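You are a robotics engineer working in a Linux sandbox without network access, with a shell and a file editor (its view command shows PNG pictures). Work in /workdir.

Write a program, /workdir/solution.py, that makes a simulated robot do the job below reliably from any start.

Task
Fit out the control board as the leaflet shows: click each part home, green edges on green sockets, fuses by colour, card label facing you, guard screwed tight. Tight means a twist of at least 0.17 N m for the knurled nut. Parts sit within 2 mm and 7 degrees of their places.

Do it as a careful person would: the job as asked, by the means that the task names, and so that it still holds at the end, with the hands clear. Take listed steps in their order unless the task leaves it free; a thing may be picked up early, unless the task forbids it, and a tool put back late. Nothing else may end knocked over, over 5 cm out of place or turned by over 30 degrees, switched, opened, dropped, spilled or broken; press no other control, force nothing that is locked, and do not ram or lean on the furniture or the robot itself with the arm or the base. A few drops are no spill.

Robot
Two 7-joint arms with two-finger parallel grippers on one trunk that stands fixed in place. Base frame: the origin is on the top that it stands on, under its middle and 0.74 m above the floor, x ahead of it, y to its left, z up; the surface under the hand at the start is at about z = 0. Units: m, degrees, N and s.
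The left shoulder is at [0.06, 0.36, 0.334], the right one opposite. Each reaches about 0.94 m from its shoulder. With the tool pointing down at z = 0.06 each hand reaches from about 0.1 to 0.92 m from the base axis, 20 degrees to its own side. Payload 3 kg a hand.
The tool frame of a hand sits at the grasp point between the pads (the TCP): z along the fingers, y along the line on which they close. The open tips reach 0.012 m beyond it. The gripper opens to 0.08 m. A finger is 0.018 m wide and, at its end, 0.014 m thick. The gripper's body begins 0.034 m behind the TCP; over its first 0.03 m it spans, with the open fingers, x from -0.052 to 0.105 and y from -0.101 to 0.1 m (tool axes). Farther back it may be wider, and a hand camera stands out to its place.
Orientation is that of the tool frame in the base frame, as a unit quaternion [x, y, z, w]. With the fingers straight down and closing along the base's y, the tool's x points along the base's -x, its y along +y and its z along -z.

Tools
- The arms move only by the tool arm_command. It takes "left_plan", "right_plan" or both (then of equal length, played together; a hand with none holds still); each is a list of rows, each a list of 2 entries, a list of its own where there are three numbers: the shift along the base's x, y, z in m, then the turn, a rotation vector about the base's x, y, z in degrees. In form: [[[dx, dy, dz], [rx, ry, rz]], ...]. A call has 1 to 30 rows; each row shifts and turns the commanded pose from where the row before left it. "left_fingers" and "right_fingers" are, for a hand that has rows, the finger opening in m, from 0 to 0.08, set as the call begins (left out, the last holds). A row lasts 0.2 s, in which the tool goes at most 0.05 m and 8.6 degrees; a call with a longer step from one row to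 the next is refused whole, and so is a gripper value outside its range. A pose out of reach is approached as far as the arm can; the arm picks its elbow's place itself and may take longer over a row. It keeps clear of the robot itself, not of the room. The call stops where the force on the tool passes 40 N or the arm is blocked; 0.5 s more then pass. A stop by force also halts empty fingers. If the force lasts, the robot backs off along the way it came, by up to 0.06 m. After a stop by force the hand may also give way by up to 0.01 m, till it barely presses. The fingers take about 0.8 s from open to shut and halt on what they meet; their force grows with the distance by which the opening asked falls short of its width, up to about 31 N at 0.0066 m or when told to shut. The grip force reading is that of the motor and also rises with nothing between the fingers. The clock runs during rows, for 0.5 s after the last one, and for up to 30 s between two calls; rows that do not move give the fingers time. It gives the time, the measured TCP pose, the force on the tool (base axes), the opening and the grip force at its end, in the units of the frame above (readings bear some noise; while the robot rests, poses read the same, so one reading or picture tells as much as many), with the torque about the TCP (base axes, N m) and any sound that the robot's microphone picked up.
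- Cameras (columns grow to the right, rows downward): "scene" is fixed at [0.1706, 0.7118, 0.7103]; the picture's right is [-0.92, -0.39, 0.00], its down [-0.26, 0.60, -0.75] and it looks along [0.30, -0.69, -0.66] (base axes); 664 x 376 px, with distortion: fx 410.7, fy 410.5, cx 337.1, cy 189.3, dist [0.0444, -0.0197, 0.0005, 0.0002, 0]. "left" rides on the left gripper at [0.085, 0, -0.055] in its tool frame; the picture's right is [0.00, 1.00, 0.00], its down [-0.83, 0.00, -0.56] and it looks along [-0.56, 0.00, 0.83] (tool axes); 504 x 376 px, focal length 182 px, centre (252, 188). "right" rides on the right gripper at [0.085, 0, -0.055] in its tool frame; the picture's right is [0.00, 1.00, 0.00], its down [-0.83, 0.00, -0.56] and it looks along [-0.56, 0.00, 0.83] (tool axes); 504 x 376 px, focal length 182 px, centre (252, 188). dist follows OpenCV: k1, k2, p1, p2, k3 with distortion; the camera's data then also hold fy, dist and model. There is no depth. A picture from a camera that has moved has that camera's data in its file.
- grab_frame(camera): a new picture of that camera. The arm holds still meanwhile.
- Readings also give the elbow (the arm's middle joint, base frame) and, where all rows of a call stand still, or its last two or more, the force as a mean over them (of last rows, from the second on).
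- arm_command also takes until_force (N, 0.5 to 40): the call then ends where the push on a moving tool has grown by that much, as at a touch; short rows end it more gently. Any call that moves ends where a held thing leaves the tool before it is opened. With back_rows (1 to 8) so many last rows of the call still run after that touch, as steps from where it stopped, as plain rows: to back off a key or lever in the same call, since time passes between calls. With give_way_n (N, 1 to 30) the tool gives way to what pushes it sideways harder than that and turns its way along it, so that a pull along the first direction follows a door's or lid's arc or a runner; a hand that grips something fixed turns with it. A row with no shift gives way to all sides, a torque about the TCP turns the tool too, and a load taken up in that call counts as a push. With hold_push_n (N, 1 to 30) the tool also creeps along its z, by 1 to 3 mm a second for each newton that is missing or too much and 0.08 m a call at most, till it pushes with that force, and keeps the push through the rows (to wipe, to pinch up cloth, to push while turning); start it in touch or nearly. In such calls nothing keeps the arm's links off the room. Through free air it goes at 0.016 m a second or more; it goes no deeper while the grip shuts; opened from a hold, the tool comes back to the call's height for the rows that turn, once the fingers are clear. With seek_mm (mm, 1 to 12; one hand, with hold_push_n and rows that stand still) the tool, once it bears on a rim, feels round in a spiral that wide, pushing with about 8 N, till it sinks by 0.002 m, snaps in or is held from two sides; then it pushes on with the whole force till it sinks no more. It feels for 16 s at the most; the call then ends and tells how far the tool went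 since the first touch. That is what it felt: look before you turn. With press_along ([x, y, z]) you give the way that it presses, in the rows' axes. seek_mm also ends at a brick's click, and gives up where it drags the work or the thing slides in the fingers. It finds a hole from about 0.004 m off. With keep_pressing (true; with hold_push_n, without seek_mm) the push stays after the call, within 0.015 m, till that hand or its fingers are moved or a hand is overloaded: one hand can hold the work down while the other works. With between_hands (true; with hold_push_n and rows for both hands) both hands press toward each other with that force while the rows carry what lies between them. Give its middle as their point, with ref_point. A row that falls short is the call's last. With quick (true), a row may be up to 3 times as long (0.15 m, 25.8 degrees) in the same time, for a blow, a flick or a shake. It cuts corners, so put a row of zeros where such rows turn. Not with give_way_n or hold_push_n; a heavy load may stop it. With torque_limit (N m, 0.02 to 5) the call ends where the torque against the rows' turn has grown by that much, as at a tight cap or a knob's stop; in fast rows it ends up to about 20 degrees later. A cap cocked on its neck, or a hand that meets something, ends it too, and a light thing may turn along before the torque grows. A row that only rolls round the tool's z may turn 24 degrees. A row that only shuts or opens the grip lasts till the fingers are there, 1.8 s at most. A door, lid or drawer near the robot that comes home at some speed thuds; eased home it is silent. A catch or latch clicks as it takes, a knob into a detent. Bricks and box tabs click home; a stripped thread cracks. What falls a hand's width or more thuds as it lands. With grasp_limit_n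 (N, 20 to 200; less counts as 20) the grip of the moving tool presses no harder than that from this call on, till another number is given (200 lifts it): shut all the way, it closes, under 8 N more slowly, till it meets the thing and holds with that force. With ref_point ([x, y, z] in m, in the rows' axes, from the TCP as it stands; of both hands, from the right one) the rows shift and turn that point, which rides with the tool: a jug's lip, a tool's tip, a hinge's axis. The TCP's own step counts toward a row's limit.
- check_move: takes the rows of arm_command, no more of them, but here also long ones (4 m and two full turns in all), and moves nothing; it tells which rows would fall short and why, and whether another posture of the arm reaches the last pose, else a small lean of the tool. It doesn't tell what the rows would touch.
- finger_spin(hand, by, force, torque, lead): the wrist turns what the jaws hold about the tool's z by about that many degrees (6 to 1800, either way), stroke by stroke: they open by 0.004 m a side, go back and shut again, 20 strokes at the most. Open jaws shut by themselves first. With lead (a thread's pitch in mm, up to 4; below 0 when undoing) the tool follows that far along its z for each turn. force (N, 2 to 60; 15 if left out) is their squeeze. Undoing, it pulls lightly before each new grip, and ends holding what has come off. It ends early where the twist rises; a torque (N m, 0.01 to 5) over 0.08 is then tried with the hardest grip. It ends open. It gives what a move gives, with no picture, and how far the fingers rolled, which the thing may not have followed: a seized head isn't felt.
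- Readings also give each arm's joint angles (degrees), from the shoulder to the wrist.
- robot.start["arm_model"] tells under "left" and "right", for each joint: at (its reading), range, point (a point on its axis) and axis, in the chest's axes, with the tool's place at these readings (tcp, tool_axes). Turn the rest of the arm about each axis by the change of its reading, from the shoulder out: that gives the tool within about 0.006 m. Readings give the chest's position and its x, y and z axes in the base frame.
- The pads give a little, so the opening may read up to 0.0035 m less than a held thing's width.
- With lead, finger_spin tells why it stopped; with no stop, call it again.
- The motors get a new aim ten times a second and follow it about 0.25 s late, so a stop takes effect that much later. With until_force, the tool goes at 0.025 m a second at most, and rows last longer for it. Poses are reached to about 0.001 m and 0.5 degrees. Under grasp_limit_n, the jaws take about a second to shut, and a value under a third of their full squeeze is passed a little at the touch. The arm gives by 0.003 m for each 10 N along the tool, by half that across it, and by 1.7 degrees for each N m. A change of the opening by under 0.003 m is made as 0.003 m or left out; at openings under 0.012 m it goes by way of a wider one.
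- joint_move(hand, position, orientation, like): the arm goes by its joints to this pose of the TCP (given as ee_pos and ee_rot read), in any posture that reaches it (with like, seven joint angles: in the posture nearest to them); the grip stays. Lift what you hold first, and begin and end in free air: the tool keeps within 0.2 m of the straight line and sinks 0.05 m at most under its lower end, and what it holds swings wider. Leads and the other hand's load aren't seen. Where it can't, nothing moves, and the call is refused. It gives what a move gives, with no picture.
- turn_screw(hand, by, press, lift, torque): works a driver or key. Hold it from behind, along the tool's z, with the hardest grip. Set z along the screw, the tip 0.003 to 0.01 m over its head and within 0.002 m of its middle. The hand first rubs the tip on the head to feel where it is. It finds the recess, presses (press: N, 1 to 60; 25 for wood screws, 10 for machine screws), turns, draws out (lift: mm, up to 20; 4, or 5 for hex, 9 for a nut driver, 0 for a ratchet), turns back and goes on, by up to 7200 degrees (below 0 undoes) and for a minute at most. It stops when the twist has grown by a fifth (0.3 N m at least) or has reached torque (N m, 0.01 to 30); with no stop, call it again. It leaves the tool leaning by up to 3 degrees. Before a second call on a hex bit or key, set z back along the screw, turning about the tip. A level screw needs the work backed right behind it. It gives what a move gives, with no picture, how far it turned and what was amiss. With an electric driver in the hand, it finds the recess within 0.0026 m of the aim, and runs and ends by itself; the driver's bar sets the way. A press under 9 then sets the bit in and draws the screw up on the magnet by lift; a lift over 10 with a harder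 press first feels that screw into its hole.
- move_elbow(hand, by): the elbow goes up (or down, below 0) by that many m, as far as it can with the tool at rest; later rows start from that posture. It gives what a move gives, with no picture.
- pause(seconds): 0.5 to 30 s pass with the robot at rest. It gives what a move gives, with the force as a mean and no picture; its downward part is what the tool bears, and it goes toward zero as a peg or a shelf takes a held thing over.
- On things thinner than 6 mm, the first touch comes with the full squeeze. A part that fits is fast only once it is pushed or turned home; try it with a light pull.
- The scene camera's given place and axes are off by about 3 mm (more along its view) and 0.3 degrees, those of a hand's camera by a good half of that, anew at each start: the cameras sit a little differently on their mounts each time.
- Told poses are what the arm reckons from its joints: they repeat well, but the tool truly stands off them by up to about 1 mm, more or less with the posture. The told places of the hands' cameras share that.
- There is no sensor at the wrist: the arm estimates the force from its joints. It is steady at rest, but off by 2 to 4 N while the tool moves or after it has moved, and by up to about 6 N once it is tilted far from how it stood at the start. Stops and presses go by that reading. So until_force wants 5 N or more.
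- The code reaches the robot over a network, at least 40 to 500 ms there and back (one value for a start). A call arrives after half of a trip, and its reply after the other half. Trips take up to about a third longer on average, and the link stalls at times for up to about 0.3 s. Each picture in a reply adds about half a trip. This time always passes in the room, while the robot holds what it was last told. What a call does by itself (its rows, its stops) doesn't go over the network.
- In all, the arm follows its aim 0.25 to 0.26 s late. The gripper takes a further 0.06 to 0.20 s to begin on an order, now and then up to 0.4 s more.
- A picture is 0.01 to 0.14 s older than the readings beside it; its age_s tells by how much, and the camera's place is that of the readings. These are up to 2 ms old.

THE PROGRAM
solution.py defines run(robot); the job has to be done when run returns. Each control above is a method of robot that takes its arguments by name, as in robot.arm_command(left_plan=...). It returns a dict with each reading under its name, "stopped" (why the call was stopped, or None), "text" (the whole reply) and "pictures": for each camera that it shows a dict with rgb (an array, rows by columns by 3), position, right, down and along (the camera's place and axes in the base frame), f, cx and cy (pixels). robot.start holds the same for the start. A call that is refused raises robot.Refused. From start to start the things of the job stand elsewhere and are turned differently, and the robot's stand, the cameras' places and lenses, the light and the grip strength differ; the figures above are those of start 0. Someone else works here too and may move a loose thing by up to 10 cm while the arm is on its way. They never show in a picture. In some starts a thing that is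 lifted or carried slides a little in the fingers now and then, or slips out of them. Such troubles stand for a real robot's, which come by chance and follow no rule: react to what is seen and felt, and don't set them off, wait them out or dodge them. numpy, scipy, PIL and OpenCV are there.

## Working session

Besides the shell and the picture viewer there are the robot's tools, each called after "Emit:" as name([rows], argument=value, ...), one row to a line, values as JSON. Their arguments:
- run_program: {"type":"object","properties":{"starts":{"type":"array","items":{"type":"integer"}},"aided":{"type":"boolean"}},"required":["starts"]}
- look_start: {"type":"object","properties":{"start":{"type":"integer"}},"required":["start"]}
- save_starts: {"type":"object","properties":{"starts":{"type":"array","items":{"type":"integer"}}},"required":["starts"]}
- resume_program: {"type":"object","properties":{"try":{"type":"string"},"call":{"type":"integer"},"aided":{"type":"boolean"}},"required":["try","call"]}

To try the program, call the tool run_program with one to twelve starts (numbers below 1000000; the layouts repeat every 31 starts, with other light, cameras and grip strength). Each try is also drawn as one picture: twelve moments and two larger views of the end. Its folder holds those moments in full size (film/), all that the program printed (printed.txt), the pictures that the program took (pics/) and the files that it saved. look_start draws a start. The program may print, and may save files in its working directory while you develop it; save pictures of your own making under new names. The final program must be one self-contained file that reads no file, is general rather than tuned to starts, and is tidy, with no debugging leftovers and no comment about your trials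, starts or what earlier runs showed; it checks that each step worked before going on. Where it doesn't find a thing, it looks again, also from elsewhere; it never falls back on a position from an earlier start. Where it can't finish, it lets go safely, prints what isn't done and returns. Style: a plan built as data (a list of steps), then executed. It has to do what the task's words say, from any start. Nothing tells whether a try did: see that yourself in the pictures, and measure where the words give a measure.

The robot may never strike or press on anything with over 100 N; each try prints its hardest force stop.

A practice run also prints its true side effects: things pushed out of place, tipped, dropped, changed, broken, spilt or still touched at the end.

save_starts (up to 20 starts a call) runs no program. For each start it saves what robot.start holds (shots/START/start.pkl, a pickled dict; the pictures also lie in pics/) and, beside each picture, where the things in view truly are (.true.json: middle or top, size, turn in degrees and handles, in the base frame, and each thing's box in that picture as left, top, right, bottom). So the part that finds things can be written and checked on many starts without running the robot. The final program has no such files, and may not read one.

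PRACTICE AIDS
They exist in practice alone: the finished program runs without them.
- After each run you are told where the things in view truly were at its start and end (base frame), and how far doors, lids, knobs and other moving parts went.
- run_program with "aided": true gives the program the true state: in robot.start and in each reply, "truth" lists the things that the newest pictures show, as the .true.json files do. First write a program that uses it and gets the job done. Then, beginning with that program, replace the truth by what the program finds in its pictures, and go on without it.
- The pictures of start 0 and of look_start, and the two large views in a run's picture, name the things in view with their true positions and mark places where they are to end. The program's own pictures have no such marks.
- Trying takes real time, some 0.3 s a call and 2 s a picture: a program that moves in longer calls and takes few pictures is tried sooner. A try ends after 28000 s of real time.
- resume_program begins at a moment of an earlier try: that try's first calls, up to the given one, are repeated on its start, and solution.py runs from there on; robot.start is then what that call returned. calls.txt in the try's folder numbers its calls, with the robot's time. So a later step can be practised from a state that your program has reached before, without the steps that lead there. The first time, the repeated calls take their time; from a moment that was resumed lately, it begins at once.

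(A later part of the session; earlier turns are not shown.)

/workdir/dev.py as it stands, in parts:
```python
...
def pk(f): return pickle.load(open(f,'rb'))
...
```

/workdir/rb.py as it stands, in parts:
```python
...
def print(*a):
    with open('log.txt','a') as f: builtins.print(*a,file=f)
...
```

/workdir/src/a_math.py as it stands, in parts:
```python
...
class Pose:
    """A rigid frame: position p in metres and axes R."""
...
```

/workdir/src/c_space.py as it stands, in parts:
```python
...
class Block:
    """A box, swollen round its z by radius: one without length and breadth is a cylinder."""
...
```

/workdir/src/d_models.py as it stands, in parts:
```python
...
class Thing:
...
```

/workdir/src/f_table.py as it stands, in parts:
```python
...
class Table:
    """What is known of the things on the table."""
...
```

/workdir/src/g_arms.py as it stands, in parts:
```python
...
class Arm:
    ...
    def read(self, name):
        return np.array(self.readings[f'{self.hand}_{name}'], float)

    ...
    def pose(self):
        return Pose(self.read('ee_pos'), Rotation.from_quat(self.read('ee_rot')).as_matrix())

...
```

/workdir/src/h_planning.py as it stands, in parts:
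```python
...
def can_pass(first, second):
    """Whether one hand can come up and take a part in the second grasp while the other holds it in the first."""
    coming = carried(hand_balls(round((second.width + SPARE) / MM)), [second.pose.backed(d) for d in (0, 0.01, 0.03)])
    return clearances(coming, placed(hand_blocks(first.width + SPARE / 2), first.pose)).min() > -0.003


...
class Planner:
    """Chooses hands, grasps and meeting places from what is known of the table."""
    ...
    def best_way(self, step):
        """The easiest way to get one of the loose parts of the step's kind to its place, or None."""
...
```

```bash
cd /workdir; cat src/i_work.py; cat tmp/o0 tmp/o1 | cut -c1-200; cat tmp/t4.py
```

```text
# ---------------------------------------------------------------- the work

LOOKOUTS = [                    # camera places (x, y to the hand's own side, z), for a first and for a further look
    [(0.40, 0.42, 0.38), (0.40, 0.15, 0.38), (0.26, 0.15, 0.27), (0.27, 0.42, 0.27)],
    [(0.44, 0.28, 0.39), (0.33, 0.28, 0.25), (0.33, 0.06, 0.25), (0.22, 0.20, 0.23)]]
LOOKING_DOWN = Ry(34.2) @ DOWN
TRIES = 6


class Fitter:
    """Carries out the steps with both arms."""

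    def __init__(self, robot):
        readings = dict(robot.start)
        self.arms = {hand: Arm(robot, readings, hand) for hand in SIDES}
        self.table = Table()
        self.planner = Planner(self.table)
        self.looks = 0          # how many sets of lookouts the present knowledge comes from

    # getting about

    def travel(self, arm, goal, fingers=None, then=()):
        """Takes the hand through free air to the goal, provided that it can go on from there through the poses."""
        for attempt in range(2):
            blocks = self.table.blocks() + TABLE_TOP + self.arms[OTHER[arm.hand]].blocks()
            for path in routes(arm.hand, arm.read('joint angles'), arm.pose, goal, arm.balls(fingers), blocks)[:4]:
                if arm.can_follow(path + list(then)):
                    stopped = arm.follow(path, fingers)
                    if arm.is_at(goal):
                        return
                    if stopped:
                        self.looks = 0
                        raise Setback(f'the {arm.hand} arm was stopped on its way')
                    break
            if attempt or not self.unwind(arm, goal):
                break
        self.planner.bar(arm.hand, goal)
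        raise Setback(f'the {arm.hand} hand does not get to {np.round(goal.p, 2)}')

    def unwind(self, arm, goal):
        """Takes the arm, high above everything, into the easiest posture on its way to the goal."""
        high = Pose((0.36, 0.30 * SIDES[arm.hand], 0.40), goal.R)
        arm.move_to(arm.pose.raised(max(0.36 - arm.pose.p[2], 0)), 0.03)
        return arm.swing_to(high, easiest(arm.hand, high, easiest(arm.hand, goal)))

    def rest(self, arm):
        if not arm.is_at(rest_pose(arm.hand), 0.02):
            self.travel(arm, rest_pose(arm.hand))

    def clear_for(self, arm):
        self.rest(self.arms[OTHER[arm.hand]])

    # looking

    def survey(self, wanted):
        """Looks the table over from above; when called again at once, from further places too."""
        views = []
        self.looks = min(self.looks + 1, len(LOOKOUTS))
        for arm in sorted(self.arms.values(), key=lambda arm: arm.is_at(rest_pose(arm.hand), 0.02)):
            pictures = []
            for x, y, z in itertools.chain(*LOOKOUTS[:self.looks]):
                self.travel(arm, Pose((x, y * SIDES[arm.hand], z) - LOOKING_DOWN @ CAMERA.p, LOOKING_DOWN), 0.08)
                pictures.append(arm.picture())
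            arm.mount, arm.white = mount_shift(pictures), table_colour(pictures)
            views += [hand_view(picture, arm.opening, arm.mount, arm.white) for picture in pictures]
            self.rest(arm)
        self.table.survey(views, wanted)
        self.planner.known.clear()

    def look_again(self, arm, thing):
        """The loose thing as the hand's camera now shows it, at or near the place where it was."""
        view = self.table.prepare(arm.look())
        level, context = self.table.support(thing.middle)
        context += joined(*[other.mesh for other in self.table.loose + [self.table.board] if other is not thing])
        spread = LEANING if level and thing.kind is not CARD else LYING
        seen = best_first(refined([view], guess, spread, context=context) for guess in either_way(thing))[0]
        if seen.share < 0.5 and thing.kind in SMALL_KINDS:
            found = recognised([view], [thing.kind], thing.middle, level, context, 0.025)
            seen = max(filter(None, (seen, found)), key=lambda fit: fit.amount)
        if not believed(seen):
            raise Lost(f'the {thing.kind.name} is no longer where it was')
        self.table.loose[self.table.loose.index(thing)] = seen
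        return seen

    # taking, passing and putting down

    def fetch(self, step):
        """Gets a part of the step's kind into a hand that can seat it, and gives that arm."""
        for _ in range(5):
            way = self.planner.best_way(step)
            if not way:
                raise Lost(f'no {step.kind.name} is found within reach')
            arm = self.arms[way.hand]
            if not self.take(arm, way.thing, way.grasp):
                continue
            if way.aside:
                self.put_down(arm, way.aside)
            else:
                return self.pass_on(arm, way) if way.meeting else arm
        raise Setback(f'the {step.kind.name} does not come to hand')

    def take(self, arm, thing, grasp):
        """Takes the thing up, unless a closer look shows it lying otherwise than was thought."""
        hover, *onward = approach(thing.pose @ grasp.pose)
        self.clear_for(arm)
        self.travel(arm, hover, grasp.width + SPARE, onward)
        seen = self.look_again(arm, thing)
        if norm(seen.middle - thing.middle) > 0.006 or norm(turn_between(seen.pose.R, thing.pose.R)) > 10:
            return False
        tool = seen.pose @ grasp.pose
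        grasp = self.planner.eased(seen, grasp) or grasp
        tool = seen.pose @ grasp.pose
        arm.follow(line(arm.pose, tool.backed(0.04), 0.012) + line(tool.backed(0.04), tool.backed(0.025)))
        self.reach_in(arm, tool, seen)
        arm.set_fingers(0)
        if not grasp.width * 0.7 - MM < arm.opening < grasp.width + 4 * MM or arm.opening < 0.5 * MM:
            arm.set_fingers(grasp.width + SPARE)
            arm.move_to(tool.backed(HOVER))
            raise Lost(f'the {arm.hand} hand did not get hold of the {thing.kind.name}')
        self.table.loose.remove(seen)
        arm.hold(Thing(seen.kind, grasp.pose.inverse()), grasp, seen.pose.R)
        lifted = arm.pose.raised(LIFT)
        arm.follow(line(arm.pose, lifted, 0.005) + line(lifted, lifted.backed(HOVER), 0.015))
        return True

    def reach_in(self, arm, tool, thing):
        """Lowers the open fingers round the thing; where they must come close to its support, they feel for that."""
        tips = carried(hand_balls(round(arm.opening / MM)), [tool])
        close = clearances(tips, self.table.blocks(thing) + TABLE_TOP)[0] < 1.2 * MM
        met = arm.feel_to(tool.raised(-0.003 * close))
        if met and arm.pose.p[2] - tool.p[2] > 0.003:
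            arm.move_to(tool.backed(HOVER))
            raise Lost(f'the {arm.hand} hand met something on its way to the {thing.kind.name}')
        if close:
            arm.shift(Z * (0.7 * MM if met else 0.003))

    def put_down(self, arm, pose):
        """Sets the load down at the pose and draws the hand back."""
        tool = pose @ arm.load.pose.inverse()
        self.travel(arm, tool.backed(HOVER).raised(LIFT), then=[tool.raised(LIFT), tool])
        arm.move_to(tool.raised(0.010), 0.015)
        arm.feel_to(tool.raised(-0.004))
        self.table.loose.append(Thing(arm.load.kind, pose))
        arm.release(SPARE)
        arm.move_to(tool.backed(HOVER), 0.015)

    def pass_on(self, giver, way):
        """Holds the load out for the other hand to take, and gives that arm."""
        taker, second = self.arms[OTHER[giver.hand]], way.second
        offered = way.meeting @ way.grasp.pose
        self.travel(giver, offered, then=[offered.backed(HOVER)])
        self.inspect_load(giver)
        tool = giver.held.pose @ second.pose
        self.travel(taker, tool.backed(0.045), second.width + SPARE, [tool])
        try:
            seen = self.look_at_offer(taker, giver)
            tool = Pose(seen.middle - giver.held.middle) @ tool
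            taker.move_to(tool.backed(0.018), 0.012)
            if taker.feel_to(tool) and norm(taker.pose.p - tool.p) > 0.002:
                raise Setback('the hands met while passing a part')
            taker.set_fingers(0)
            if not max(second.width - 3 * MM, 0.5 * MM) < taker.opening < second.width + 2 * MM:
                taker.set_fingers(second.width + SPARE)
                raise Setback(f'the {taker.hand} hand did not get hold of the {seen.kind.name}')
        except Setback:
            taker.move_to(tool.backed(HOVER), 0.015)
            raise
        grip = second.pose.inverse() @ Pose(R=np.round(giver.held.pose.R.T @ seen.pose.R))
        taker.hold(Thing(seen.kind, grip), second, UPRIGHT)
        giver.release(SPARE)
        giver.move_to(giver.pose.backed(HOVER), 0.015)
        self.rest(giver)
        return taker

    def look_at_offer(self, taker, giver):
        """The part that the giver holds out, as the taker's camera shows it."""
        view = taker.look()
        pads = pads_mesh(giver.opening).placed(giver.pose)
        return best_first(refined([view], guess, (2, 2, 2, 0.5), (2.0, 1.2, 0.8, 0.6), context=pads)
                          for guess in either_way(giver.held))[0]

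    def inspect_load(self, arm, view=None, context=NOTHING):
        """Finds out how the load now sits between the pads."""
        seen = refined_in_hand(view or arm.look(), arm.load, context)
        if seen.share > 0.2:
            arm.load = seen

    # seating

    def aim(self, arm, step):
        """Hovers over the step's place, looks at it and at the load, and gives the tool's pose with the part home."""
        effort, seat = self.planner.seatings(arm.hand, arm.load.pose, arm.grasp.width, step)[0]
        if effort == NEVER:
            raise Setback(f'the {arm.hand} hand does not reach the place')
        home = self.table.board.pose @ seat @ arm.load.pose.inverse()
        self.travel(arm, home.raised(step.rim + 0.02), then=[home])
        view = arm.look()
        seated = joined(*[thing.mesh for thing in self.table.seated])
        hidden = View(view.image, view.p, view.R, view.f, view.centre, view.blocker + arm.held.mesh + seated)
        board = refined([hidden], self.table.board, (3, 3, 1.5, 1), (1.6, 1.0, 0.6, 0.6), 2)
        self.inspect_load(arm, view, board.mesh + seated)
        return board.pose @ seat @ arm.load.pose.inverse()

    def lower(self, arm, home, step, beyond=0.002):
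        """Lowers the load until it meets something, and tells how far it then is above home."""
        above = home.raised(step.rim + 0.004)
        arm.move_to(above, 0.008)
        if norm((arm.pose.p - above.p)[:2]) > 0.3 * MM:
            arm.move_to(above)
        arm.feel_to(Pose(arm.pose.p, arm.pose.R).raised(home.p[2] - beyond - arm.pose.p[2]))
        return arm.pose.p[2] - home.p[2]

    def leave(self, arm, step):
        """Lets go of the seated load and lifts the hand off."""
        self.table.seated.append(Thing(step.kind, arm.held.pose))
        arm.release(0.008)
        arm.shift(Z * 0.05, 0.015)

    def click_home(self, arm, step):
        for _ in range(3):
            home = self.aim(arm, step)
            if self.lower(arm, home, step) > step.rim - 0.002:
                arm.play([STILL] * 3, hold_push_n=12, seek_mm=3.5, press_along=[0, 0, -1])
            if arm.heard_click or self.press(arm, home):
                return self.leave(arm, step)
            arm.shift(Z * 0.02, 0.005)
        raise Setback(f'the {step.kind.name} does not click home')

    def press(self, arm, home):
        """Presses harder and harder until the load clicks home, and then eases off."""
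        free = arm.read('contact_force')[2]
        for _ in range(12):
            arm.play([[[0, 0, -0.002], STILL[1]], STILL])
            force, clicked = arm.read('contact_force')[2], arm.heard_click
            if clicked or force > 32 or arm.pose.p[2] < home.p[2] - 0.003:
                break
        arm.shift(Z * max(force - 3, 0) * 0.3 * MM, 0.005)
        return clicked

    def lay_on(self, arm, step):
        for _ in range(3):
            home = self.aim(arm, step)
            if self.lower(arm, home, step) > 0.004:
                arm.play([STILL] * 3, hold_push_n=8, seek_mm=3.5, press_along=[0, 0, -1])
            if arm.pose.p[2] - home.p[2] < 0.003:
                return self.leave(arm, step)
            arm.shift(Z * 0.02, 0.005)
        raise Setback(f'the {step.kind.name} does not go down over the posts')

    def screw_on(self, arm, step):
        raise NotImplementedError

    # the whole job

    def recover(self):
        """Puts down whatever is held, and takes both hands out of the way."""
        for arm in sorted(self.arms.values(), key=lambda arm: bool(arm.load)):
            try:
                if arm.load:
                    self.put_down(arm, self.planner.spare_pose(arm))
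                self.rest(arm)
            except Setback as setback:
                print(setback)
                self.looks = 0

    def carry_out(self, step, wanted):
        """Does one step, with fresh looks and further tries where it goes wrong, and tells whether it is done."""
        look = not self.looks
        for _ in range(TRIES):
            try:
                if look:
                    self.survey(wanted)
                step.action(self, self.fetch(step), step)
                return True
            except Setback as setback:
                print(f'{step.name}: {setback}')
                self.recover()
                look = isinstance(setback, Lost) or not self.looks
        return False


@dataclass
class Step:
    name: str
    kind: Kind
    seat: Pose          # the part's place in the board's frame
    rim: float          # how far above that it first meets the board
    action: callable


ACROSS = Rz(-90)        # green edges toward the green sockets, and the card's label toward the robot
PLAN = [
    *[Step(f'driver {name}', DRIVER, at(0, y, 16.5, ACROSS), 5.7 * MM, Fitter.click_home)
      for name, y in zip(('E1', 'E0', 'Z', 'Y', 'X'), DRIVER_YS)],
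    Step('blue fuse', BLUE_FUSE, at(FRONT_X, BLUE_Y, 16.6, ACROSS), 6.4 * MM, Fitter.click_home),
    Step('yellow fuse', YELLOW_FUSE, at(FRONT_X, YELLOW_Y, 16.6, ACROSS), 6.4 * MM, Fitter.click_home),
    Step('wireless module', MODULE, at(FRONT_X, MODULE_Y, 16.3, ACROSS), 5.9 * MM, Fitter.click_home),
    Step('memory card', CARD, at(FRONT_X, CARD_Y, 15.2, ACROSS), 12.4 * MM, Fitter.click_home),
    Step('guard', GUARD, at(0, 0, 46, ACROSS), 16 * MM, Fitter.lay_on),
    *[Step(f'{name} nut', NUT, at(0, y, 56), 6 * MM, Fitter.screw_on) for name, y in (('right', -POST_Y), ('left', POST_Y))]]


def run(robot):
    fitter = Fitter(robot)
    for arm in fitter.arms.values():
        arm.shift((-0.03, 0, max(0.34 - arm.pose.p[2], 0)), 0.03)
    for done, step in enumerate(PLAN):
        if not fitter.carry_out(step, [later.kind for later in PLAN[done:]]):
            print('Not done:', ', '.join(later.name for later in PLAN[done:]))
            break
    fitter.recover()
0 n12 clutter 58 board 0.51 rack 0.40 guard 0.81  card 0.71 gap 0.134 t 46
2 n12 clutter 15 board 0.57 rack 0.47 guard 0.80  card 0.79 gap 0.117 t 47
4 n12 clutter 66 board 0.62 rack 0.23 guard 0.76  card 0.53 gap 0.130 t 53
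6 n12 clutter 80 board 0.59 rack 0.36 guard 0.76  card 0.65 gap 0.107 t 60
8 n12 clutter 59 board 0.55 rack 0.41 guard 0.72  card 0.70 gap 0.200 t 50
10 n12 clutter 51 board 0.52 rack 0.32 guard 0.80  card 0.58 gap 0.164 t 44
12 n12 clutter 61 board 0.59 rack 0.49 guard 0.79  card 0.65 [stepper driver stepper driver [0.183, 0.4, 0.008] e2 tilt 105/105 0.75] gap 0.103 t 73
14 n12 clutter 74 board 0.68 rack 0.43 guard 0.78  card 0.78 gap 0.152 t 59
16 n12 clutter 44 board 0.58 rack 0.36 guard 0.78  card 0.81 gap 0.200 t 41
18 n12 clutter 16 board 0.55 rack 0.27 guard 0.80  card 0.71 gap 0.200 t 54
20 n12 clutter 15 board 0.51 rack 0.42 guard 0.79  card 0.83 gap 0.096 t 53
22 n12 clutter 78 board 0.55 rack 0.44 guard 0.83  card 0.73 gap 0.178 t 58
24 n12 clutter 15 board 0.56 rack 0.44 guard 0.76  card 0.69 [blue fuse fuse [0.282, -0.218, 0.015] e2 tilt 4/0 0.56] gap 0.200 t 51
26 n12 clutter 48 board 0.50 rack 0.25 guard 0.77  card 0.74 gap 0.165 t 37
28 n12 clutter 51 board 0.60 rack 0.46 guard 0.81  card 0.73 gap 0.147 t 49
30 n10 clutter 61 board 0.60 rack 0.34 guard 0.81  card 0.75 gap 0.092 t 42
1 n12 clutter 74 board 0.67 rack 0.34 guard 0.72  card 0.86 gap 0.200 t 58
3 n12 clutter 45 board 0.56 rack 0.45 guard 0.69  card 0.82 gap 0.156 t 42
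5 n12 clutter 15 board 0.51 rack 0.29 guard 0.81  card 0.82 gap 0.148 t 54
7 n12 clutter 75 board 0.60 rack 0.41 guard 0.77  card 0.65 gap 0.096 t 60
9 n12 clutter 53 board 0.57 rack 0.46 guard 0.77  card 0.78 gap 0.086 t 44
11 n12 clutter 47 board 0.59 rack 0.33 guard 0.59  card 0.71 gap 0.088 t 48
13 n12 clutter 75 board 0.54 rack 0.38 guard 0.72  card 0.74 gap 0.153 t 53
15 n12 clutter 17 board 0.54 rack 0.44 guard 0.76  card 0.76 gap 0.095 t 51
17 n12 clutter 48 board 0.61 rack 0.29 guard 0.81  card 0.79 gap 0.200 t 53
19 n12 clutter 86 board 0.55 rack 0.24 guard 0.69  card 0.63 gap 0.058 t 61
21 n12 clutter 58 board 0.53 rack 0.19 guard 0.81  card 0.68 gap 0.094 t 46
23 n12 clutter 63 board 0.51 rack 0.48 guard 0.77  card 0.62 gap 0.200 t 62
25 n12 clutter 15 board 0.54 rack 0.38 guard 0.76  card 0.85 gap 0.103 t 49
27 n12 clutter 16 board 0.45 rack 0.53 guard 0.80  card 0.83 [yellow fuse fuse [0.374, -0.128, 0.002] e1 tilt 87/87 0.43] gap 0.089 t 52
29 n12 clutter 15 board 0.52 rack 0.49 guard 0.84  card 0.87 gap 0.147 t 51
exec(open('/workdir/dev.py').read())
W=[DRIVER]*5+[BLUE_FUSE,YELLOW_FUSE,MODULE,CARD,GUARD,NUT,NUT]
for s in range(int(sys.argv[1]),31,int(sys.argv[2])):
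    t0=time.time(); V=[vw(f'sv/{s}/x_s{k}{c}.pkl',s) for k in range(4) for c in 'lr']; T=truth(s)
    tb=Table(); tb.survey(V,W); o=f'{s} n{len(tb.loose)} clutter {len(tb.clutter)} board {tb.board.share:.2f} rack {tb.rack.share:.2f}'
    for th in tb.loose:
        t=min([t for t in T if t['name']!='slot rack'],key=lambda t:norm((t['centre']-th.middle)[:2])); e=norm((t['centre']-th.middle))*1e3
        if th.kind in(CARD,GUARD): o+=f' {th.kind.name[-5:]} {th.share:.2f}'
        if e>3.5 or th.kind.name.split()[-1] not in t['name'] or th.merit!=th.amount and th.kind is not CARD or th.share<.5: o+=f" [{th.kind.name} {t['name']} {t['centre']} e{e:.0f} tilt {np.degrees(np.arccos(th.pose.R[2,2])):.0f}/{t['tilt']} {th.share:.2f}]"
    pickle.dump(dict(things=[(t.kind.name,t.pose.p,t.pose.R) for t in tb.things()],clutter=[(b.pose.p,b.pose.R,b.half,b.radius) for b in tb.clutter]),open(f'tmp/tb{s}.pkl','wb'))
    g=clearances(np.array([[[*t.middle,0]] for t in tb.loose]),tb.clutter,.2).min()
    print(o,'gap %.3f t %.0f'%(g,time.time()-t0),flush=True)
```

```bash
cd /workdir; cat src/e_seeing.py
```

```text
# ---------------------------------------------------------------- finding things

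CAMERA = at(85, 0, -55, np.array([[0, 1, 0], [-0.827, 0, -0.5622], [-0.5622, 0, 0.827]]).T)     # in the tool frame
TABLE_LOW, TABLE_HIGH = np.array([0.0, -0.60]), np.array([0.72, 0.68])                         # the part that is searched


def table_colour(pictures):
    return np.median(np.vstack([picture['rgb'][:240:4, ::4].reshape(-1, 3) for picture in pictures]), 0)


def hand_view(picture, opening, mount, white):
    """A hand camera's picture as a View. It also bears the tool's pose and the jaws' opening."""
    u, _, vt = np.linalg.svd([picture['right'], picture['down'], picture['along']])
    R = u @ vt
    tool = Pose(picture['position'], R.T) @ CAMERA.inverse()
    view = View((picture['rgb'] / white).astype(np.float32), picture['position'] + R.T @ mount, R, picture['f'],
                (picture['cx'], picture['cy']), (pads_mesh(opening) + knuckles_mesh(opening)).placed(tool))
    view.tool, view.opening = tool, opening
    return view


def contrast(view, others):
    """How each pixel differs from the bare table round it, in opponent colours, and where nothing is in the way."""
    clear = ~grown(view.render(view.blocker + others, view.whole) > 0, 4)
    table = np.ones_like(view.image)
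    for tint, low, high, sigma in ((0.16, 0.5, 1.5, 40), (0.10, 0.72, 1.13, 14)):
        ratio = view.image / table
        plain = np.ptp(ratio, axis=2) / ratio.mean(2).clip(0.05) < tint
        weight = (clear & plain & (ratio.mean(2) > low) & (ratio.mean(2) < high)).astype(np.float32)[..., None]
        sums = cv2.resize(blurred(shrunk(np.dstack([view.image * weight, weight]), 4), sigma / 4), tuple(view.size))
        table = (sums[..., :3] + 0.02 * table) / (sums[..., 3:] + 0.02)
    return (view.image / table - 1) @ OPPONENT.T * clear[..., None], clear


def sampled(image, pixels):
    pixels = (pixels - 0.5).astype(np.float32)
    return cv2.remap(image, pixels[..., 0], pixels[..., 1], cv2.INTER_LINEAR)


def best_first(things):
    return sorted(things, key=lambda thing: -thing.merit)


def matches(view, kinds, spot, reach, level=0.0, step=18, fine=2):
    """Every kind, rest and turn at its best place within reach (pixels) of the spot, the best first."""
    width = 0.007 * view.f / norm(view.p - spot)
    seen = (view.seen - blurred(view.seen, width)) * view.clear[..., None]
    seen = cv2.copyMakeBorder(seen, reach, reach, reach, reach, cv2.BORDER_CONSTANT)
    found = []
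    for kind in kinds:
        for rest, period in kind.rests:
            for yaw in range(0, period, step):
                thing = Thing(kind, kind.lying(Rz(yaw) @ rest, spot, level))
                mesh, middle = thing.mesh, thing.middle
                low, high = window = view.window(mesh, int(1.5 * width))
                if (high - low).min() < 5:
                    continue
                colours = (expected_colours(mesh) - 1) @ OPPONENT.T
                template = shrunk(np.take(colours, view.render(mesh, window, fine), axis=0), fine)
                template = blurred(template, LENS_BLUR) - blurred(template, width)
                around = seen[low[1]:high[1] + 2 * reach, low[0]:high[0] + 2 * reach]
                _, overlap, _, place = cv2.minMaxLoc(cv2.matchTemplate(around, template, cv2.TM_CCORR))
                energy = float((template ** 2).sum()) + 1e-6
                gain = np.clip(overlap / energy, 0.5, 1.2)
                moved = view.point_at(view.project(middle) + np.array(place) - reach, middle[2])
                found.append(Thing(kind, thing.pose.shifted(moved - middle), amount=gain * (2 * overlap - gain * energy)))
    return best_first(found)


LYING = (8, 8, 0.5, 15)                 # how far a fit may go: mm along x, y, z, then degrees about z, x, y
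LEANING = (8, 8, 3, 15, 8, 8)


def refined(views, thing, spread=LYING, scales=(1.6, 1.0, 0.6, 0.6), fine=3, context=NOTHING):
    """The thing fitted to the pictures."""
    middle = thing.middle
    pixel = min(norm(view.p - middle) / view.f for view in views)
    turn = np.degrees(pixel / np.linalg.norm(thing.kind.corners - thing.kind.middle, axis=1).max())

    def posed(x):
        R = turn_by(np.r_[x[4:], 0]) @ Rz(x[3]) if len(x) > 4 else Rz(x[3])
        return Pose(middle + x[:3] * MM, R) @ thing.pose.shifted(-middle)

    steps = np.array([pixel / MM] * 3 + [turn] * 3)[:len(spread)] * 0.6
    x, share, amount = fit_model(views, lambda x: thing.kind.mesh.placed(posed(x)), spread, steps, scales, fine, context)
    return Thing(thing.kind, posed(x), share, amount)


def refined_in_hand(view, load, context=NOTHING):
    """The load, which can only slide and swing between the pads, fitted to its own hand's picture."""
    bare = View(view.image, view.p, view.R, view.f, view.centre, knuckles_mesh(view.opening).placed(view.tool))
    swing = np.degrees(0.4 * MM / np.linalg.norm(load.pose @ load.kind.corners, axis=1).max())

    def posed(x):
        return Pose(x[:3] * MM, Ry(x[3])) @ load.pose

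    x, share, amount = fit_model(
        [bare], lambda x: load.kind.mesh.placed(view.tool @ posed(x)), (2, 0.4, 2, 2), np.array([0.4, 0.4, 0.4, swing]),
        (2.5, 1.6, 1.0, 0.6, 0.6), context=context + pads_mesh(view.opening).placed(view.tool))
    return Thing(load.kind, posed(x), share, amount)


def either_way(thing):
    """The thing, and its mirror twin if only the colour of its edges tells them apart."""
    twin = Thing(thing.kind, thing.pose @ Pose(R=Rz(180)))
    return [thing, twin] if thing.kind in (DRIVER, MODULE) else [thing]


def distinct(things, count):
    """The first few of the things that aren't near copies of one before them."""
    kept = []
    for thing in things:
        if not any(other.kind is thing.kind and norm(turn_between(other.pose.R, thing.pose.R)) < 25
                   and norm(other.middle - thing.middle) < 0.012 for other in kept):
            kept.append(thing)
        if len(kept) == count:
            break
    return kept


def best_views(views, point, count):
    """The pictures that show the point largest, with nothing of the hand before it."""
    def shows(view):
        u, v = view.project(point).astype(int)
        return 8 < u < view.size[0] - 8 and 8 < v < view.size[1] - 8 and view.clear[v - 6:v + 7, u - 6:u + 7].all()

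    return sorted(filter(shows, views), key=lambda view: norm(view.p - point))[:count]


def find_leaflet(views):
    """The leaflet's pose, from the red pictures printed on it."""
    y, z = np.meshgrid(np.arange(-203, 210, 14), np.arange(7, 306, 14))
    red = np.any([(abs(y - py) < wide / 2) & (abs(z - pz) < high / 2) for py, pz, wide, high in LEAFLET_PICTURES], 0)
    points = LEAFLET_FACE @ (np.stack([0 * y, y, z], -1).reshape(-1, 3) * MM)
    weights = red.ravel() - red.mean()
    maps = []
    for view in views:
        redness = (view.image[..., 0] - view.image[..., 1:].max(2)) / (view.image[..., 0] + 0.2)
        maps.append(np.clip(redness * 6 - 0.5, 0, 1) * ~grown(view.render(view.blocker, view.whole) > 0, 3))
    best = np.array([[0.60, 0.05, 0.0]])
    for spans, counts, sigma, keep in (((0.15, 0.45, 30), (13, 31, 11), 4, 25), ((0.012, 0.015, 3), (5, 3, 3), 2, 4),
                                       ((0.004, 0.008, 1.5), (5, 5, 5), 1.5, 1)):
        around = list(itertools.product(*[np.linspace(-s, s, n) for s, n in zip(spans, counts)]))
        tries = (best[:, None] + around).reshape(-1, 3)
        world = (points @ Rz(tries[:, 2]).transpose(0, 2, 1) + (tries * [1, 1, 0])[:, None]).astype(np.float32)
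        scores = sum(sampled(blurred(red_map, sigma), view.project(world)) @ weights for view, red_map in zip(views, maps))
        best = tries[np.argsort(-scores)[:keep]]
    return Pose(best[0] * [1, 1, 0], Rz(best[0, 2]))


def pixel_grid(view):
    return np.dstack(np.meshgrid(*map(np.arange, view.size))) + 0.5


def plan_view(views):
    """The pictures merged into one from straight above, two millimetres to the pixel."""
    size = np.round((TABLE_HIGH - TABLE_LOW)[::-1] / 0.002).astype(int)
    middle = (TABLE_HIGH + TABLE_LOW) / 2
    plan = View(np.zeros((size[1], size[0], 3), np.float32), np.r_[middle, 20.0], np.array([[0, 1.0, 0], [1, 0, 0], [0, 0, -1]]),
                20 / 0.002, size / 2)
    points = plan.point_at(pixel_grid(plan), 0.007)
    layers = np.array([sampled(view.seen, view.project(points)) for view in views])
    weights = np.array([(sampled(view.clear.astype(np.float32), view.project(points)) > 0.99)
                        / np.linalg.norm(points - view.p, axis=2) ** 6 for view in views])
    plan.seen = ((layers * weights[..., None]).sum(0) / (weights.sum(0)[..., None] + 1e-9)).astype(np.float32)
    plan.clear = weights.sum(0) > 0
    return plan


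def find_large(views, plan, kind, step):
    """The one board, rack or guard anywhere on the table."""
    guesses = matches(plan, [kind], plan.p * [1, 1, 0], int(plan.size.max() // 2), step=step, fine=1)
    fits = [refined(near, guess, scales=(2.5, 1.5, 0.8, 0.6), fine=2) for guess in distinct(guesses, 4)
            if (near := best_views(views, guess.middle, 2))]
    return max(fits, key=lambda thing: thing.share, default=None)


def coloured(view):
    return np.hypot(view.seen[..., 1], view.seen[..., 2]) > 0.13


def covered(view, mesh, margin):
    return grown(view.render(mesh, view.whole) > 0, margin)


def small_spots(view, mask):
    """The middles of the mask's patches that have about the size of a part."""
    merged = cv2.morphologyEx(mask.astype(np.uint8), cv2.MORPH_CLOSE, np.ones((3, 3), np.uint8))
    _, _, stats, middles = cv2.connectedComponentsWithStats(merged)
    spots = []
    for (_, _, wide, high, area), middle in zip(stats[1:], middles[1:]):
        spot = view.point_at(middle + 0.5, 0.007)
        pixel = norm(spot - view.p) / view.f / MM
        if area * pixel ** 2 > 35 and max(wide, high) * pixel < 62:
            spots.append(spot)
    return spots


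def recognised(views, kinds, spot, level=0.0, context=NOTHING, reach=0.012):
    """What lies at the spot, and how, as far as the first two pictures suggest and all of them bear out."""
    spread = LEANING if level else LYING
    guesses = []
    for kind in kinds:
        found = [matches(view, [kind], spot, int(reach * view.f / norm(view.p - spot)) + 1, level) for view in views[:2]]
        guesses += distinct(itertools.chain(*zip(*[distinct(some, 3) for some in found])), 3 if len(kinds) > 1 else 5)
    rough = best_first(refined(views[:2], guess, spread, (1.2, 0.8), 2, context) for guess in guesses)
    fits = best_first(refined(views, fit, spread, (0.8, 0.6, 0.6), 3, context) for fit in distinct(rough, 3))
    return fits[0] if fits else None


def card_in_rack(views, rack):
    """The card upright in either end slot, its label to either side."""
    fits = [refined(views, Thing(CARD, pose @ at(50, 0, RACK_FLOOR, Rz(turn))), scales=(0.8, 0.6), context=RACK_MESH.placed(pose))
            for pose in (rack.pose, rack.pose @ Pose(R=Rz(180))) for turn in (0, 180)]
    return max(fits, key=lambda thing: thing.amount)
```

```bash
cd /workdir; cat src/b_render.py
```

```text
# ---------------------------------------------------------------- meshes and model fitting

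COLOURS = {                                   # as seen on a top face, over the table's own colour
    'table': (1.0, 1.0, 1.0), 'red': (1.05, 0.25, 0.27), 'black': (0.25, 0.23, 0.22), 'green': (0.40, 0.98, 0.42),
    'blue': (0.42, 0.60, 1.28), 'yellow': (1.55, 1.45, 0.48), 'brass': (1.18, 0.95, 0.40), 'white': (1.5, 1.5, 1.5),
    'steel': (1.3, 1.33, 1.4), 'teal': (0.15, 0.80, 0.75), 'navy': (0.62, 0.64, 0.95), 'slot': (0.3, 0.25, 0.2),
    'pad': (0.4, 0.4, 0.4), 'label': (1.6, 1.6, 1.6), 'pin': (1.45, 1.30, 0.75), 'mirror': (0.9, 0.3, 0.18)}
MATERIALS = list(COLOURS)
FACINGS = np.vstack([np.eye(3), -np.eye(3)])


class Mesh:
    """Convex quads, each with a label for its material and for the way it faces."""

    def __init__(self, quads, labels):
        self.quads, self.labels = quads, labels

    def __add__(self, other):
        return Mesh(np.vstack([self.quads, other.quads]), np.r_[self.labels, other.labels])

    def placed(self, pose):
        return Mesh(pose @ self.quads, self.labels)

    @property
    def normals(self):
        q = self.quads
        n = np.cross(q[:, 2] - q[:, 0], q[:, 3] - q[:, 1])
        return n / np.linalg.norm(n, axis=1, keepdims=True)


NOTHING = Mesh(np.zeros((0, 4, 3)), np.zeros(0, int))


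def joined(*meshes):
    return sum(meshes, NOTHING)


def faces(material, quads):
    mesh = Mesh(np.array(quads, float) * MM, None)
    mesh.labels = 6 * MATERIALS.index(material) + np.argmax(mesh.normals @ FACINGS.T + 1e-6 * np.arange(6), axis=1)
    return mesh


def walls(outline, z0, z1):
    return [[(*a, z0), (*b, z0), (*b, z1), (*a, z1)] for a, b in zip(outline, np.roll(outline, -1, 0))]


def rectangle(x, y, long_x, long_y):
    return np.array([[-1, -1], [1, -1], [1, 1], [-1, 1]]) * [long_x / 2, long_y / 2] + [x, y]


def circle(x, y, diameter, sides=12):
    a = np.arange(sides) * 2 * np.pi / sides
    return np.stack([np.cos(a), np.sin(a)], 1) * diameter / 2 + [x, y]


def box(material, x, y, long_x, long_y, z0, z1):
    outline = rectangle(x, y, long_x, long_y)
    lids = [[(*c, z1) for c in outline], [(*c, z0) for c in outline[::-1]]]
    return faces(material, walls(outline, z0, z1) + lids)


def tube(material, outer, inner, z0, z1, lining=None):
    """A prism with a hole through it."""
    rings = list(zip(outer, np.roll(outer, -1, 0), np.roll(inner, -1, 0), inner))
    lids = [[(*c, z1) for c in ring] for ring in rings] + [[(*c, z0) for c in ring[::-1]] for ring in rings]
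    return faces(material, walls(outer, z0, z1) + lids) + faces(lining or material, walls(inner[::-1], z0, z1))


def rod(material, x, y, diameter, z0, z1, sides=8):
    outline = circle(x, y, diameter, sides)
    top = [[(*c, z1) for c in outline[[0, i, i + 1, i + 2]]] for i in range(1, sides - 2, 2)]
    return faces(material, walls(outline, z0, z1) + top)


class View:
    """A picture, over the table's own colour, with its camera and whatever stands in its way."""

    def __init__(self, image, p, R, f, centre, blocker=NOTHING):
        self.image, self.p, self.R, self.f, self.centre = image, p, R, f, np.asarray(centre, float)
        self.size = np.array(image.shape[1::-1])
        self.whole = np.zeros(2, int), self.size
        self.blocker = blocker

    def project(self, points):
        c = (points - self.p) @ self.R.T
        return self.centre + self.f * c[..., :2] / np.maximum(c[..., 2:], 1e-3)

    def point_at(self, pixels, z):
        """Where the rays through these pixels meet the level z."""
        xy = (np.asarray(pixels) - self.centre) / self.f
        rays = np.concatenate([xy, np.ones_like(xy[..., :1])], -1) @ self.R
        return self.p + rays * (z - self.p[2]) / np.minimum(rays[..., 2:], -1e-3)

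    def window(self, mesh, margin):
        pixels = self.project(mesh.quads.reshape(-1, 3))
        low = np.clip(np.floor(pixels.min(0)) - margin, 0, self.size).astype(int)
        high = np.clip(np.ceil(pixels.max(0)) + margin, 0, self.size).astype(int)
        return low, high

    def crop(self, window):
        (u0, v0), (u1, v1) = window
        return self.image[v0:v1, u0:u1]

    def render(self, mesh, window, fine=1):
        """The label of the nearest face at each sample of the window; 0 where there is none."""
        low, high = window
        size = (high - low) * fine
        xs, ys = [((low[i] + (np.arange(size[i]) + 0.5) / fine - self.centre[i]) / self.f).astype(np.float32)
                  for i in (0, 1)]
        V = (mesh.quads - self.p) @ self.R.T
        normals = np.cross(V[:, 2] - V[:, 0], V[:, 3] - V[:, 1])
        offsets = (normals * V[:, 0]).sum(1) - 1e-18
        planes = np.concatenate([np.cross(np.roll(V, -1, 1), V), (normals / offsets[:, None])[:, None]], 1)
        planes = planes.astype(np.float32)
        pixels = (self.project(mesh.quads) - low) * fine
        first = np.clip(pixels.min(1), 0, size).astype(int)
        last = np.clip(pixels.max(1) + 1, 0, size).astype(int)
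        labels = np.zeros(size[::-1], np.int32)
        nearness = np.zeros(size[::-1], np.float32)
        for i in np.flatnonzero((offsets < 0) & (last > first).all(1)):
            rows, columns = slice(first[i, 1], last[i, 1]), slice(first[i, 0], last[i, 0])
            a = planes[i, :, :, None]
            t = (a[:, 0] * xs[columns])[:, None] + (a[:, 1] * ys[rows] + a[:, 2])[:, :, None]
            hit = (t[:4].min(0) >= 0) & (t[4] > nearness[rows, columns])
            np.copyto(nearness[rows, columns], t[4], where=hit)
            np.copyto(labels[rows, columns], mesh.labels[i], where=hit)
        return labels


def expected_colours(mesh):
    """The colour that each label should show, darker the less its faces look upward."""
    colours = np.repeat(np.array(list(COLOURS.values()), np.float32), 6, axis=0)
    shade = np.ones(len(colours), np.float32)
    shade[mesh.labels] = 0.55 + 0.45 * mesh.normals[:, 2].clip(-0.3)
    return colours * shade[:, None]


def blurred(image, sigma):
    return cv2.GaussianBlur(image, (0, 0), sigma) if sigma else image


def shrunk(image, fine):
    return cv2.resize(image, (image.shape[1] // fine, image.shape[0] // fine), interpolation=cv2.INTER_AREA)


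def grown(mask, pixels):
    kernel = cv2.getStructuringElement(cv2.MORPH_ELLIPSE, (2 * pixels + 1,) * 2)
    return cv2.dilate(mask.astype(np.uint8), kernel) > 0


OPPONENT = np.array([[0.35, 0.35, 0.35], [0.7, -0.7, 0], [0.4, 0.4, -0.8]], np.float32)
LENS_BLUR = 0.55


class Comparison:
    """One picture against a model and its surroundings, edge by edge, with the model's colours fitted to it."""

    def __init__(self, view, mesh, context, scale, fine):
        self.view, self.context, self.scale, self.fine = view, context, scale, fine
        self.window = view.window(mesh, int(4 + 3 * scale))
        self.usable = (self.window[1] - self.window[0]).min() > 4
        if self.usable:
            self.mask = grown(view.render(mesh, self.window) > 0, int(2 + 1.5 * scale))
            hidden = view.render(mesh + Mesh(view.blocker.quads, 0 * view.blocker.labels - 1), self.window) < 0
            self.mask &= ~grown(hidden, int(1 + scale))
            self.usable = self.mask.sum() > 30
        if self.usable:
            self.seen = self.edges(view.crop(self.window) @ OPPONENT.T, 0)
            self.misfit = self.fit_colours(mesh + context)

    def edges(self, image, lens=LENS_BLUR):
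        image = blurred(image, np.hypot(self.scale, lens))
        return (image - blurred(image, 2.0 + 1.5 * self.scale))[self.mask]

    def fit_colours(self, mesh):
        """Fits each label's colour, within reason, and returns what is left unexplained."""
        labels = self.view.render(mesh, self.window, self.fine)
        self.colours = expected_colours(mesh) @ OPPONENT.T
        behind = self.mask & (labels[::self.fine, ::self.fine] == 0)
        if behind.any():
            self.colours[0] = OPPONENT @ np.median(self.view.crop(self.window)[behind], 0)
        shown = np.flatnonzero(np.bincount(labels.ravel()))
        basis = np.stack([self.edges(shrunk((labels == k).astype(np.float32), self.fine)) for k in shown], 1)
        guess = basis @ self.colours[shown]
        prior = self.colours[shown] * np.clip((guess * self.seen).sum() / ((guess * guess).sum() + 1e-9), 0.5, 1.5)
        energy = (basis * basis).sum(0)
        stiffness = 0.15 * energy + 0.01 * energy.mean() + 1e-4
        self.weights = np.ones(len(basis), np.float32)
        for _ in range(2):
            weighted = basis.T * self.weights
            change = np.linalg.solve(weighted @ basis + np.diag(stiffness), weighted @ (self.seen - basis @ prior))
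            self.residual = self.seen - basis @ (prior + change)
            errors = (self.residual ** 2).sum(1)
            self.noise = errors.mean() + 1e-9
            self.weights = 1 / (1 + errors / (3 * self.noise))
        self.colours[shown] = prior + change
        return errors.sum() + stiffness @ (change ** 2).sum(1)

    def predicted(self, mesh):
        image = np.take(self.colours, self.view.render(mesh + self.context, self.window, self.fine), axis=0)
        return self.edges(shrunk(image, self.fine))


def fit_model(views, build, spread, steps, scales, fine=3, context=NOTHING):
    """Finds the offsets x at which the mesh build(x) lies on the pictures.

    spread tells how far each offset is expected to go, and steps moves it by about half a pixel.
    Returns x, and the share and the amount of the edges there that only the mesh explains."""
    x = np.zeros(len(spread))
    for scale in scales:
        compared = [Comparison(view, build(x), context, scale, min(fine, 2) if scale > 1 else fine) for view in views]
        compared = [c for c in compared if c.usable]
        if not compared:
            return x, 0.0, 0.0
        H = np.diag(1 / np.square(spread))
        g = -H @ x
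        nudged = [(build(x + step), build(x - step), 2 * step.sum()) for step in np.diag(steps)]
        for c in compared:
            J = np.stack([(c.predicted(ahead) - c.predicted(behind)).ravel() / span for ahead, behind, span in nudged])
            weighted = J * np.repeat(c.weights, 3) / (c.noise * 6 * (1 + scale ** 2))
            H, g = H + weighted @ J.T, g + weighted @ c.residual.ravel()
        change = np.linalg.solve(H, g)
        x = x + 1.2 * change / max(1, np.abs(change / steps).max() / (3 + 3 * scale))
    without = sum(c.fit_colours(context) for c in compared)
    amount = without - sum(c.misfit for c in compared)
    return x, amount / without, amount


def mount_shift(pictures):
    """How far a hand's camera sits off its told place, in its own axes, from where it sees the open pads."""
    grey = np.max([picture['rgb'].mean(2) for picture in pictures], 0).astype(np.float32)
    kernel = np.ones((21, 21), np.uint8)
    middles = []
    for left in (125, 299):
        patch = cv2.resize(grey[222:302, left:left + 80], None, fx=4, fy=4)
        dark = (patch < np.percentile(patch, [15, 50]).mean()).astype(np.uint8)
        _, blobs, stats, _ = cv2.connectedComponentsWithStats(cv2.morphologyEx(dark, cv2.MORPH_OPEN, kernel))
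        dark = (blobs == 1 + np.argmax(stats[1:, 4])).astype(np.uint8)
        rim = (2 * patch < cv2.erode(patch, kernel) + cv2.dilate(patch, kernel)) & (cv2.dilate(dark, kernel) > 0)
        rows, columns = np.nonzero(rim | (cv2.erode(dark, kernel[:13, :13]) > 0))
        middles.append([left + (columns.mean() + 0.5) / 4, 222 + (rows.mean() + 0.5) / 4])
    first = pictures[0]
    rays = (np.array(middles) - [first['cx'], first['cy']]) / first['f']
    seen = np.r_[rays.mean(0), 1] * PAD_SPAN / (rays[1, 0] - rays[0, 0])
    return np.clip(PAD_MIDDLE - seen, -6 * MM, 6 * MM)


PAD_SPAN = 90 * MM                                      # between the open pads' middles
PAD_MIDDLE = np.array([0.0, 38.1, 94.5]) * MM           # their mean place in the camera's axes
```

```bash
cd /workdir; cat > tmp/t5.py <<'E'
exec(open('/workdir/dev.py').read())
K={k.name:k for k in (DRIVER,BLUE_FUSE,YELLOW_FUSE,MODULE,CARD,GUARD,NUT,BOARD,RACK,LEAFLET)}
def load_table(s):
    d=pk(f'/workdir/tmp/tb{s}.pkl'); tb=Table(); tb.clutter=[Block(Pose(p,R),h,r) for p,R,h,r in d['clutter']]
    for n,p,R in d['things']:
        t=Thing(K[n],Pose(p,R))
        if t.kind is BOARD: tb.board=t
        elif t.kind is RACK: tb.rack=t
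        elif t.kind is LEAFLET: tb.leaflet=t
        else: tb.loose.append(t)
    return tb
if __name__=='__main__':
  for k in (DRIVER,BLUE_FUSE,MODULE,CARD):
    if len(sys.argv)<2: print(k.name,[[int(can_pass(a,b)) for b in k.fitting] for a in k.passing])
  for s in map(int,sys.argv[1:]):
    tb=load_table(s); pl=Planner(tb); o=f'{s}:'; t0=time.time()
    for st in PLAN:
        for it in range(3):
            w=pl.best_way(st)
            if not w: o+=f' [{st.name} NONE]'; break
            o+=f" {st.kind.name.split()[-1][:2]}{w.hand[0].upper()}{'>' if w.meeting else '~' if w.aside else ''}{w.cost:.0f}"
            tb.loose.remove(w.thing)
            if w.aside: tb.loose.append(Thing(st.kind,w.aside))
            else: break
        tb.seated.append(Thing(st.kind,tb.board.pose@st.seat))
    print(o,'t%.0f'%(time.time()-t0),flush=True)
E
OMP_NUM_THREADS=1 python tmp/t5.py; OMP_NUM_THREADS=1 timeout 500 python tmp/t5.py 2 0 1
```

```text
stepper driver [[1, 1], [1, 1], [1, 1], [1, 1], [1, 1], [1, 1]]
blue fuse [[1, 1], [1, 1], [1, 1], [1, 1]]
wireless module [[1, 1], [1, 1]]
memory card [[1, 1, 1, 0, 1, 1, 1, 0], [1, 1, 1, 0, 1, 1, 1, 0]]
2: drR>70 drL>79 drR>95 drR>76 drR~315 drL>59 fuL>123 fuL>231 moR79 caL50 guR29 nuL91 nuL140 t10
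0: drR>82 drL>81 drR>108 drR>119 drL>154 fuL>136 fuL~356 fuL>119 moR~294 moR74 caL60 guR13 nuL85 nuL141 t10
1: drR>89 drR>103 drL>151 drR~386 drL>74 drR~398 drL>64 fuL>191 fuL>109 moR~321 moR84 caL125 guL34 nuR108 nuL~293 nuR94 t26
```

```bash
cd /workdir; (OMP_NUM_THREADS=1 python tmp/t5.py $(seq 3 2 30) > tmp/o1 2>&1 &); (OMP_NUM_THREADS=1 python tmp/t5.py $(seq 4 2 30) > tmp/o0 2>&1 &); ls runs; ls runs/016* | head -20; cat runs/016*/printed.txt | cut -c1-220 | tail -80
```

```text
003_start2
004_start2
005_start2
006_start2
007_start2
008_start2
009_start2
010_start2
011_start2
012_start2
013_start2
014_start2
015_start2
016_start2
017_start0
017_start1
017_start3
017_start4
018_start10
018_start11
018_start12
018_start13
018_start14
018_start15
018_start2
018_start5
018_start6
018_start7
018_start8
018_start9
019_start16
019_start17
019_start18
019_start19
019_start20
019_start21
019_start22
019_start23
019_start24
019_start25
019_start26
019_start27
020_start28
020_start29
020_start30
calls.txt
film
film.png
log.txt
pics
printed.txt
solution.py
```

```bash
cd /workdir; cat base.py | head -120; ls
```

```text
import numpy as np, cv2, pickle, time
from scipy.spatial.transform import Rotation as Rot
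np.set_printoptions(precision=4,suppress=True,linewidth=170)
def _rot(i,j,a):
    a=np.radians(np.asarray(a,float)); R=np.zeros(a.shape+(3,3)); R[...,3-i-j,3-i-j]=1
    R[...,i,i]=R[...,j,j]=np.cos(a); R[...,j,i]=np.sin(a); R[...,i,j]=-np.sin(a); return R
def Rx(a): return _rot(1,2,a)
def Ry(a): return _rot(2,0,a)
def Rz(a): return _rot(0,1,a)
DOWN=np.diag([-1.,1,-1])
CAM=np.array([0.085,0,-0.055])
CR=np.array([[0,1,0],[-0.827,0,-0.562],[-0.562,0,0.827]]); CR=CR/np.linalg.norm(CR,axis=1)[:,None]
SH={'left':np.array([0.06,0.36,0.334]),'right':np.array([0.06,-0.36,0.334])}
SG={'left':np.array([-1,1,-1,1,-1,1,-1.]),'right':np.ones(7)}
LIM=np.array([[-164,164],[-99,99],[-164,164],[6,174],[-164,164],[-33,179],[-209,119.]])
def fk(h,q):
    q=np.asarray(q,float)*SG[h]
    R3=Rz(q[...,0])@Ry(q[...,1])@Rz(q[...,2]); E=SH[h]+R3@[0.0825,0,0.316]
    R4=R3@Ry(q[...,3]); W=E+R4@[-0.0825,0,0.384]
    R6=R4@Rz(q[...,4])@Ry(q[...,5])
    return W+R6@[-0.088,0,0.207],R6@Rz(q[...,6]),E,W
def ik(h,p,R,step=1.0):
    q7=np.arange(LIM[6,0],LIM[6,1],step)*SG[h][6]
    R6=R@Rz(-q7); v=np.asarray(p)-R6@[-0.088,0,0.207]-SH[h]
    a,b=np.hypot(0.0825,0.316),np.hypot(0.0825,0.384)
    c=((v*v).sum(1)-a*a-b*b)/(2*a*b); ok=abs(c)<1
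    q4=np.degrees(np.arccos(np.clip(c,-1,1))+np.arctan2(0.0825,0.316)+np.arctan2(0.0825,0.384))
    v4=np.array([-0.0825,0,0.384])+Ry(-q4)@[0.0825,0,0.316]; v6=np.einsum('nji,nj->ni',R6,v)
    s=-v6[:,1]/v4[:,0]; ok&=abs(s)<1; s=np.degrees(np.arcsin(np.clip(s,-1,1)))
    out=[]
    for q5 in (s,np.where(s>0,180,-180)-s):
        q6=np.degrees(np.arctan2(v4[:,0]*np.cos(np.radians(q5)),v4[:,2])-np.arctan2(v6[:,0],v6[:,2])); q6=(q6+107)%360-107
        R3=R6@Ry(-q6)@Rz(-q5)@Ry(-q4)
        for g in (1,-1):
            q1=np.degrees(np.arctan2(g*R3[:,1,2],g*R3[:,0,2])); q2=g*np.degrees(np.arccos(np.clip(R3[:,2,2],-1,1))); q3=np.degrees(np.arctan2(g*R3[:,2,1],-g*R3[:,2,0]))
            out.append(np.stack([q1,q2,q3,q4,q5,q6,q7],1)[ok]*SG[h])
    Q=np.vstack(out); return Q[((Q>LIM[:,0])&(Q<LIM[:,1])).all(1)]
def best(h,p,R,near=None):
    Q=ik(h,p,R)
    if not len(Q): return None
    m=np.minimum(Q-LIM[:,0],LIM[:,1]-Q); E=fk(h,Q)[2]
    c=(np.maximum(0,12-m)**2).sum(1)*10+(Q[:,2]**2+Q[:,4]**2*0.5+Q[:,0]**2*.2)*0.02+(0.7-E[:,2])*100
    return Q[np.argmin(c)]
def look_pose(target,dist,yaw,tilt,off=0):
    R=Rz(yaw)@Ry(tilt)@DOWN
    al=R@Ry(off)@CR[2]
    cam=np.array(target)-al*dist
    return cam-R@CAM,R
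class Rb:
    def __init__(s,robot):
        s.r=robot; s.last=robot.start; s.n=0
    def pose(s,h):
        return np.array(s.last[h+'_ee_pos']),Rot.from_quat(s.last[h+'_ee_rot']).as_matrix()
    def rep(s,tag,h,p,R):
        p1,R1=s.pose(h)
        print(tag,h,np.round(p,4),'err',np.round((p1-p)*1000,1),round(np.degrees(Rot.from_matrix(R@R1.T).magnitude()),2),s.last['stopped'],'t',s.last['clock'],s.last[h+'_joint angles'],'F',s.last[h+'_contact_force'],'op',s.last[h+'_opening'],s.last[h+'_grip_force'],[l for l in s.last['text'].split('\n') if not l.startswith(('left','right','chest','clock'))])
    def go(s,h,p,R,step=0.04,still=0,fingers=None,**kw):
        p0,R0=s.pose(h); p=np.array(p)
        d=p-p0; rv=Rot.from_matrix(R@R0.T).as_rotvec(degrees=True)
        n=int(max(1,np.ceil(np.linalg.norm(d)/step),np.ceil(np.linalg.norm(rv)/8)))
        rows=[[list(d/n),list(rv/n)]]*n+[[[0,0,0],[0,0,0]]]*still
        if fingers is not None: kw[h+'_fingers']=fingers
        for i in range(0,len(rows),30):
            s.last=s.r.arm_command(**{h+'_plan':rows[i:i+30]},**kw)
        s.rep('go',h,p,R)
        return s.last
    def grip(s,h,w,n=5,**kw):
        s.last=s.r.arm_command(**{h+'_plan':[[[0,0,0],[0,0,0]]]*n,h+'_fingers':w},**kw); s.rep('grip',h,*s.pose(h))
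    def jm(s,h,p,R):
        q=best(h,p,R)
        if q is None: print('NO IK',h,p); return False
        try: s.last=s.r.joint_move(hand=h,position=list(p),orientation=list(Rot.from_matrix(R).as_quat()),like=list(q))
        except s.r.Refused as e: print('REFUSED',h,p,q.round(),e); return False
        s.rep('jm '+str(q.round()),h,p,R); return True
    def pic(s,c,name):
        s.last=s.r.pause(seconds=0.5)
        r=s.r.grab_frame(camera=c)
        p=r['pictures'][c]
        cv2.imwrite(name+'.png',p['rgb'][:,:,::-1])
        pickle.dump(dict(p,truth=r.get('truth'),reads={k:v for k,v in s.last.items() if k not in('pictures',)}),open(name+'.pkl','wb'))
        return p
base.py
dev.py
lg.sh
meas.py
mont.py
pics
rb.py
runs
shots
solution.py
src
start0
sv
tmp
```

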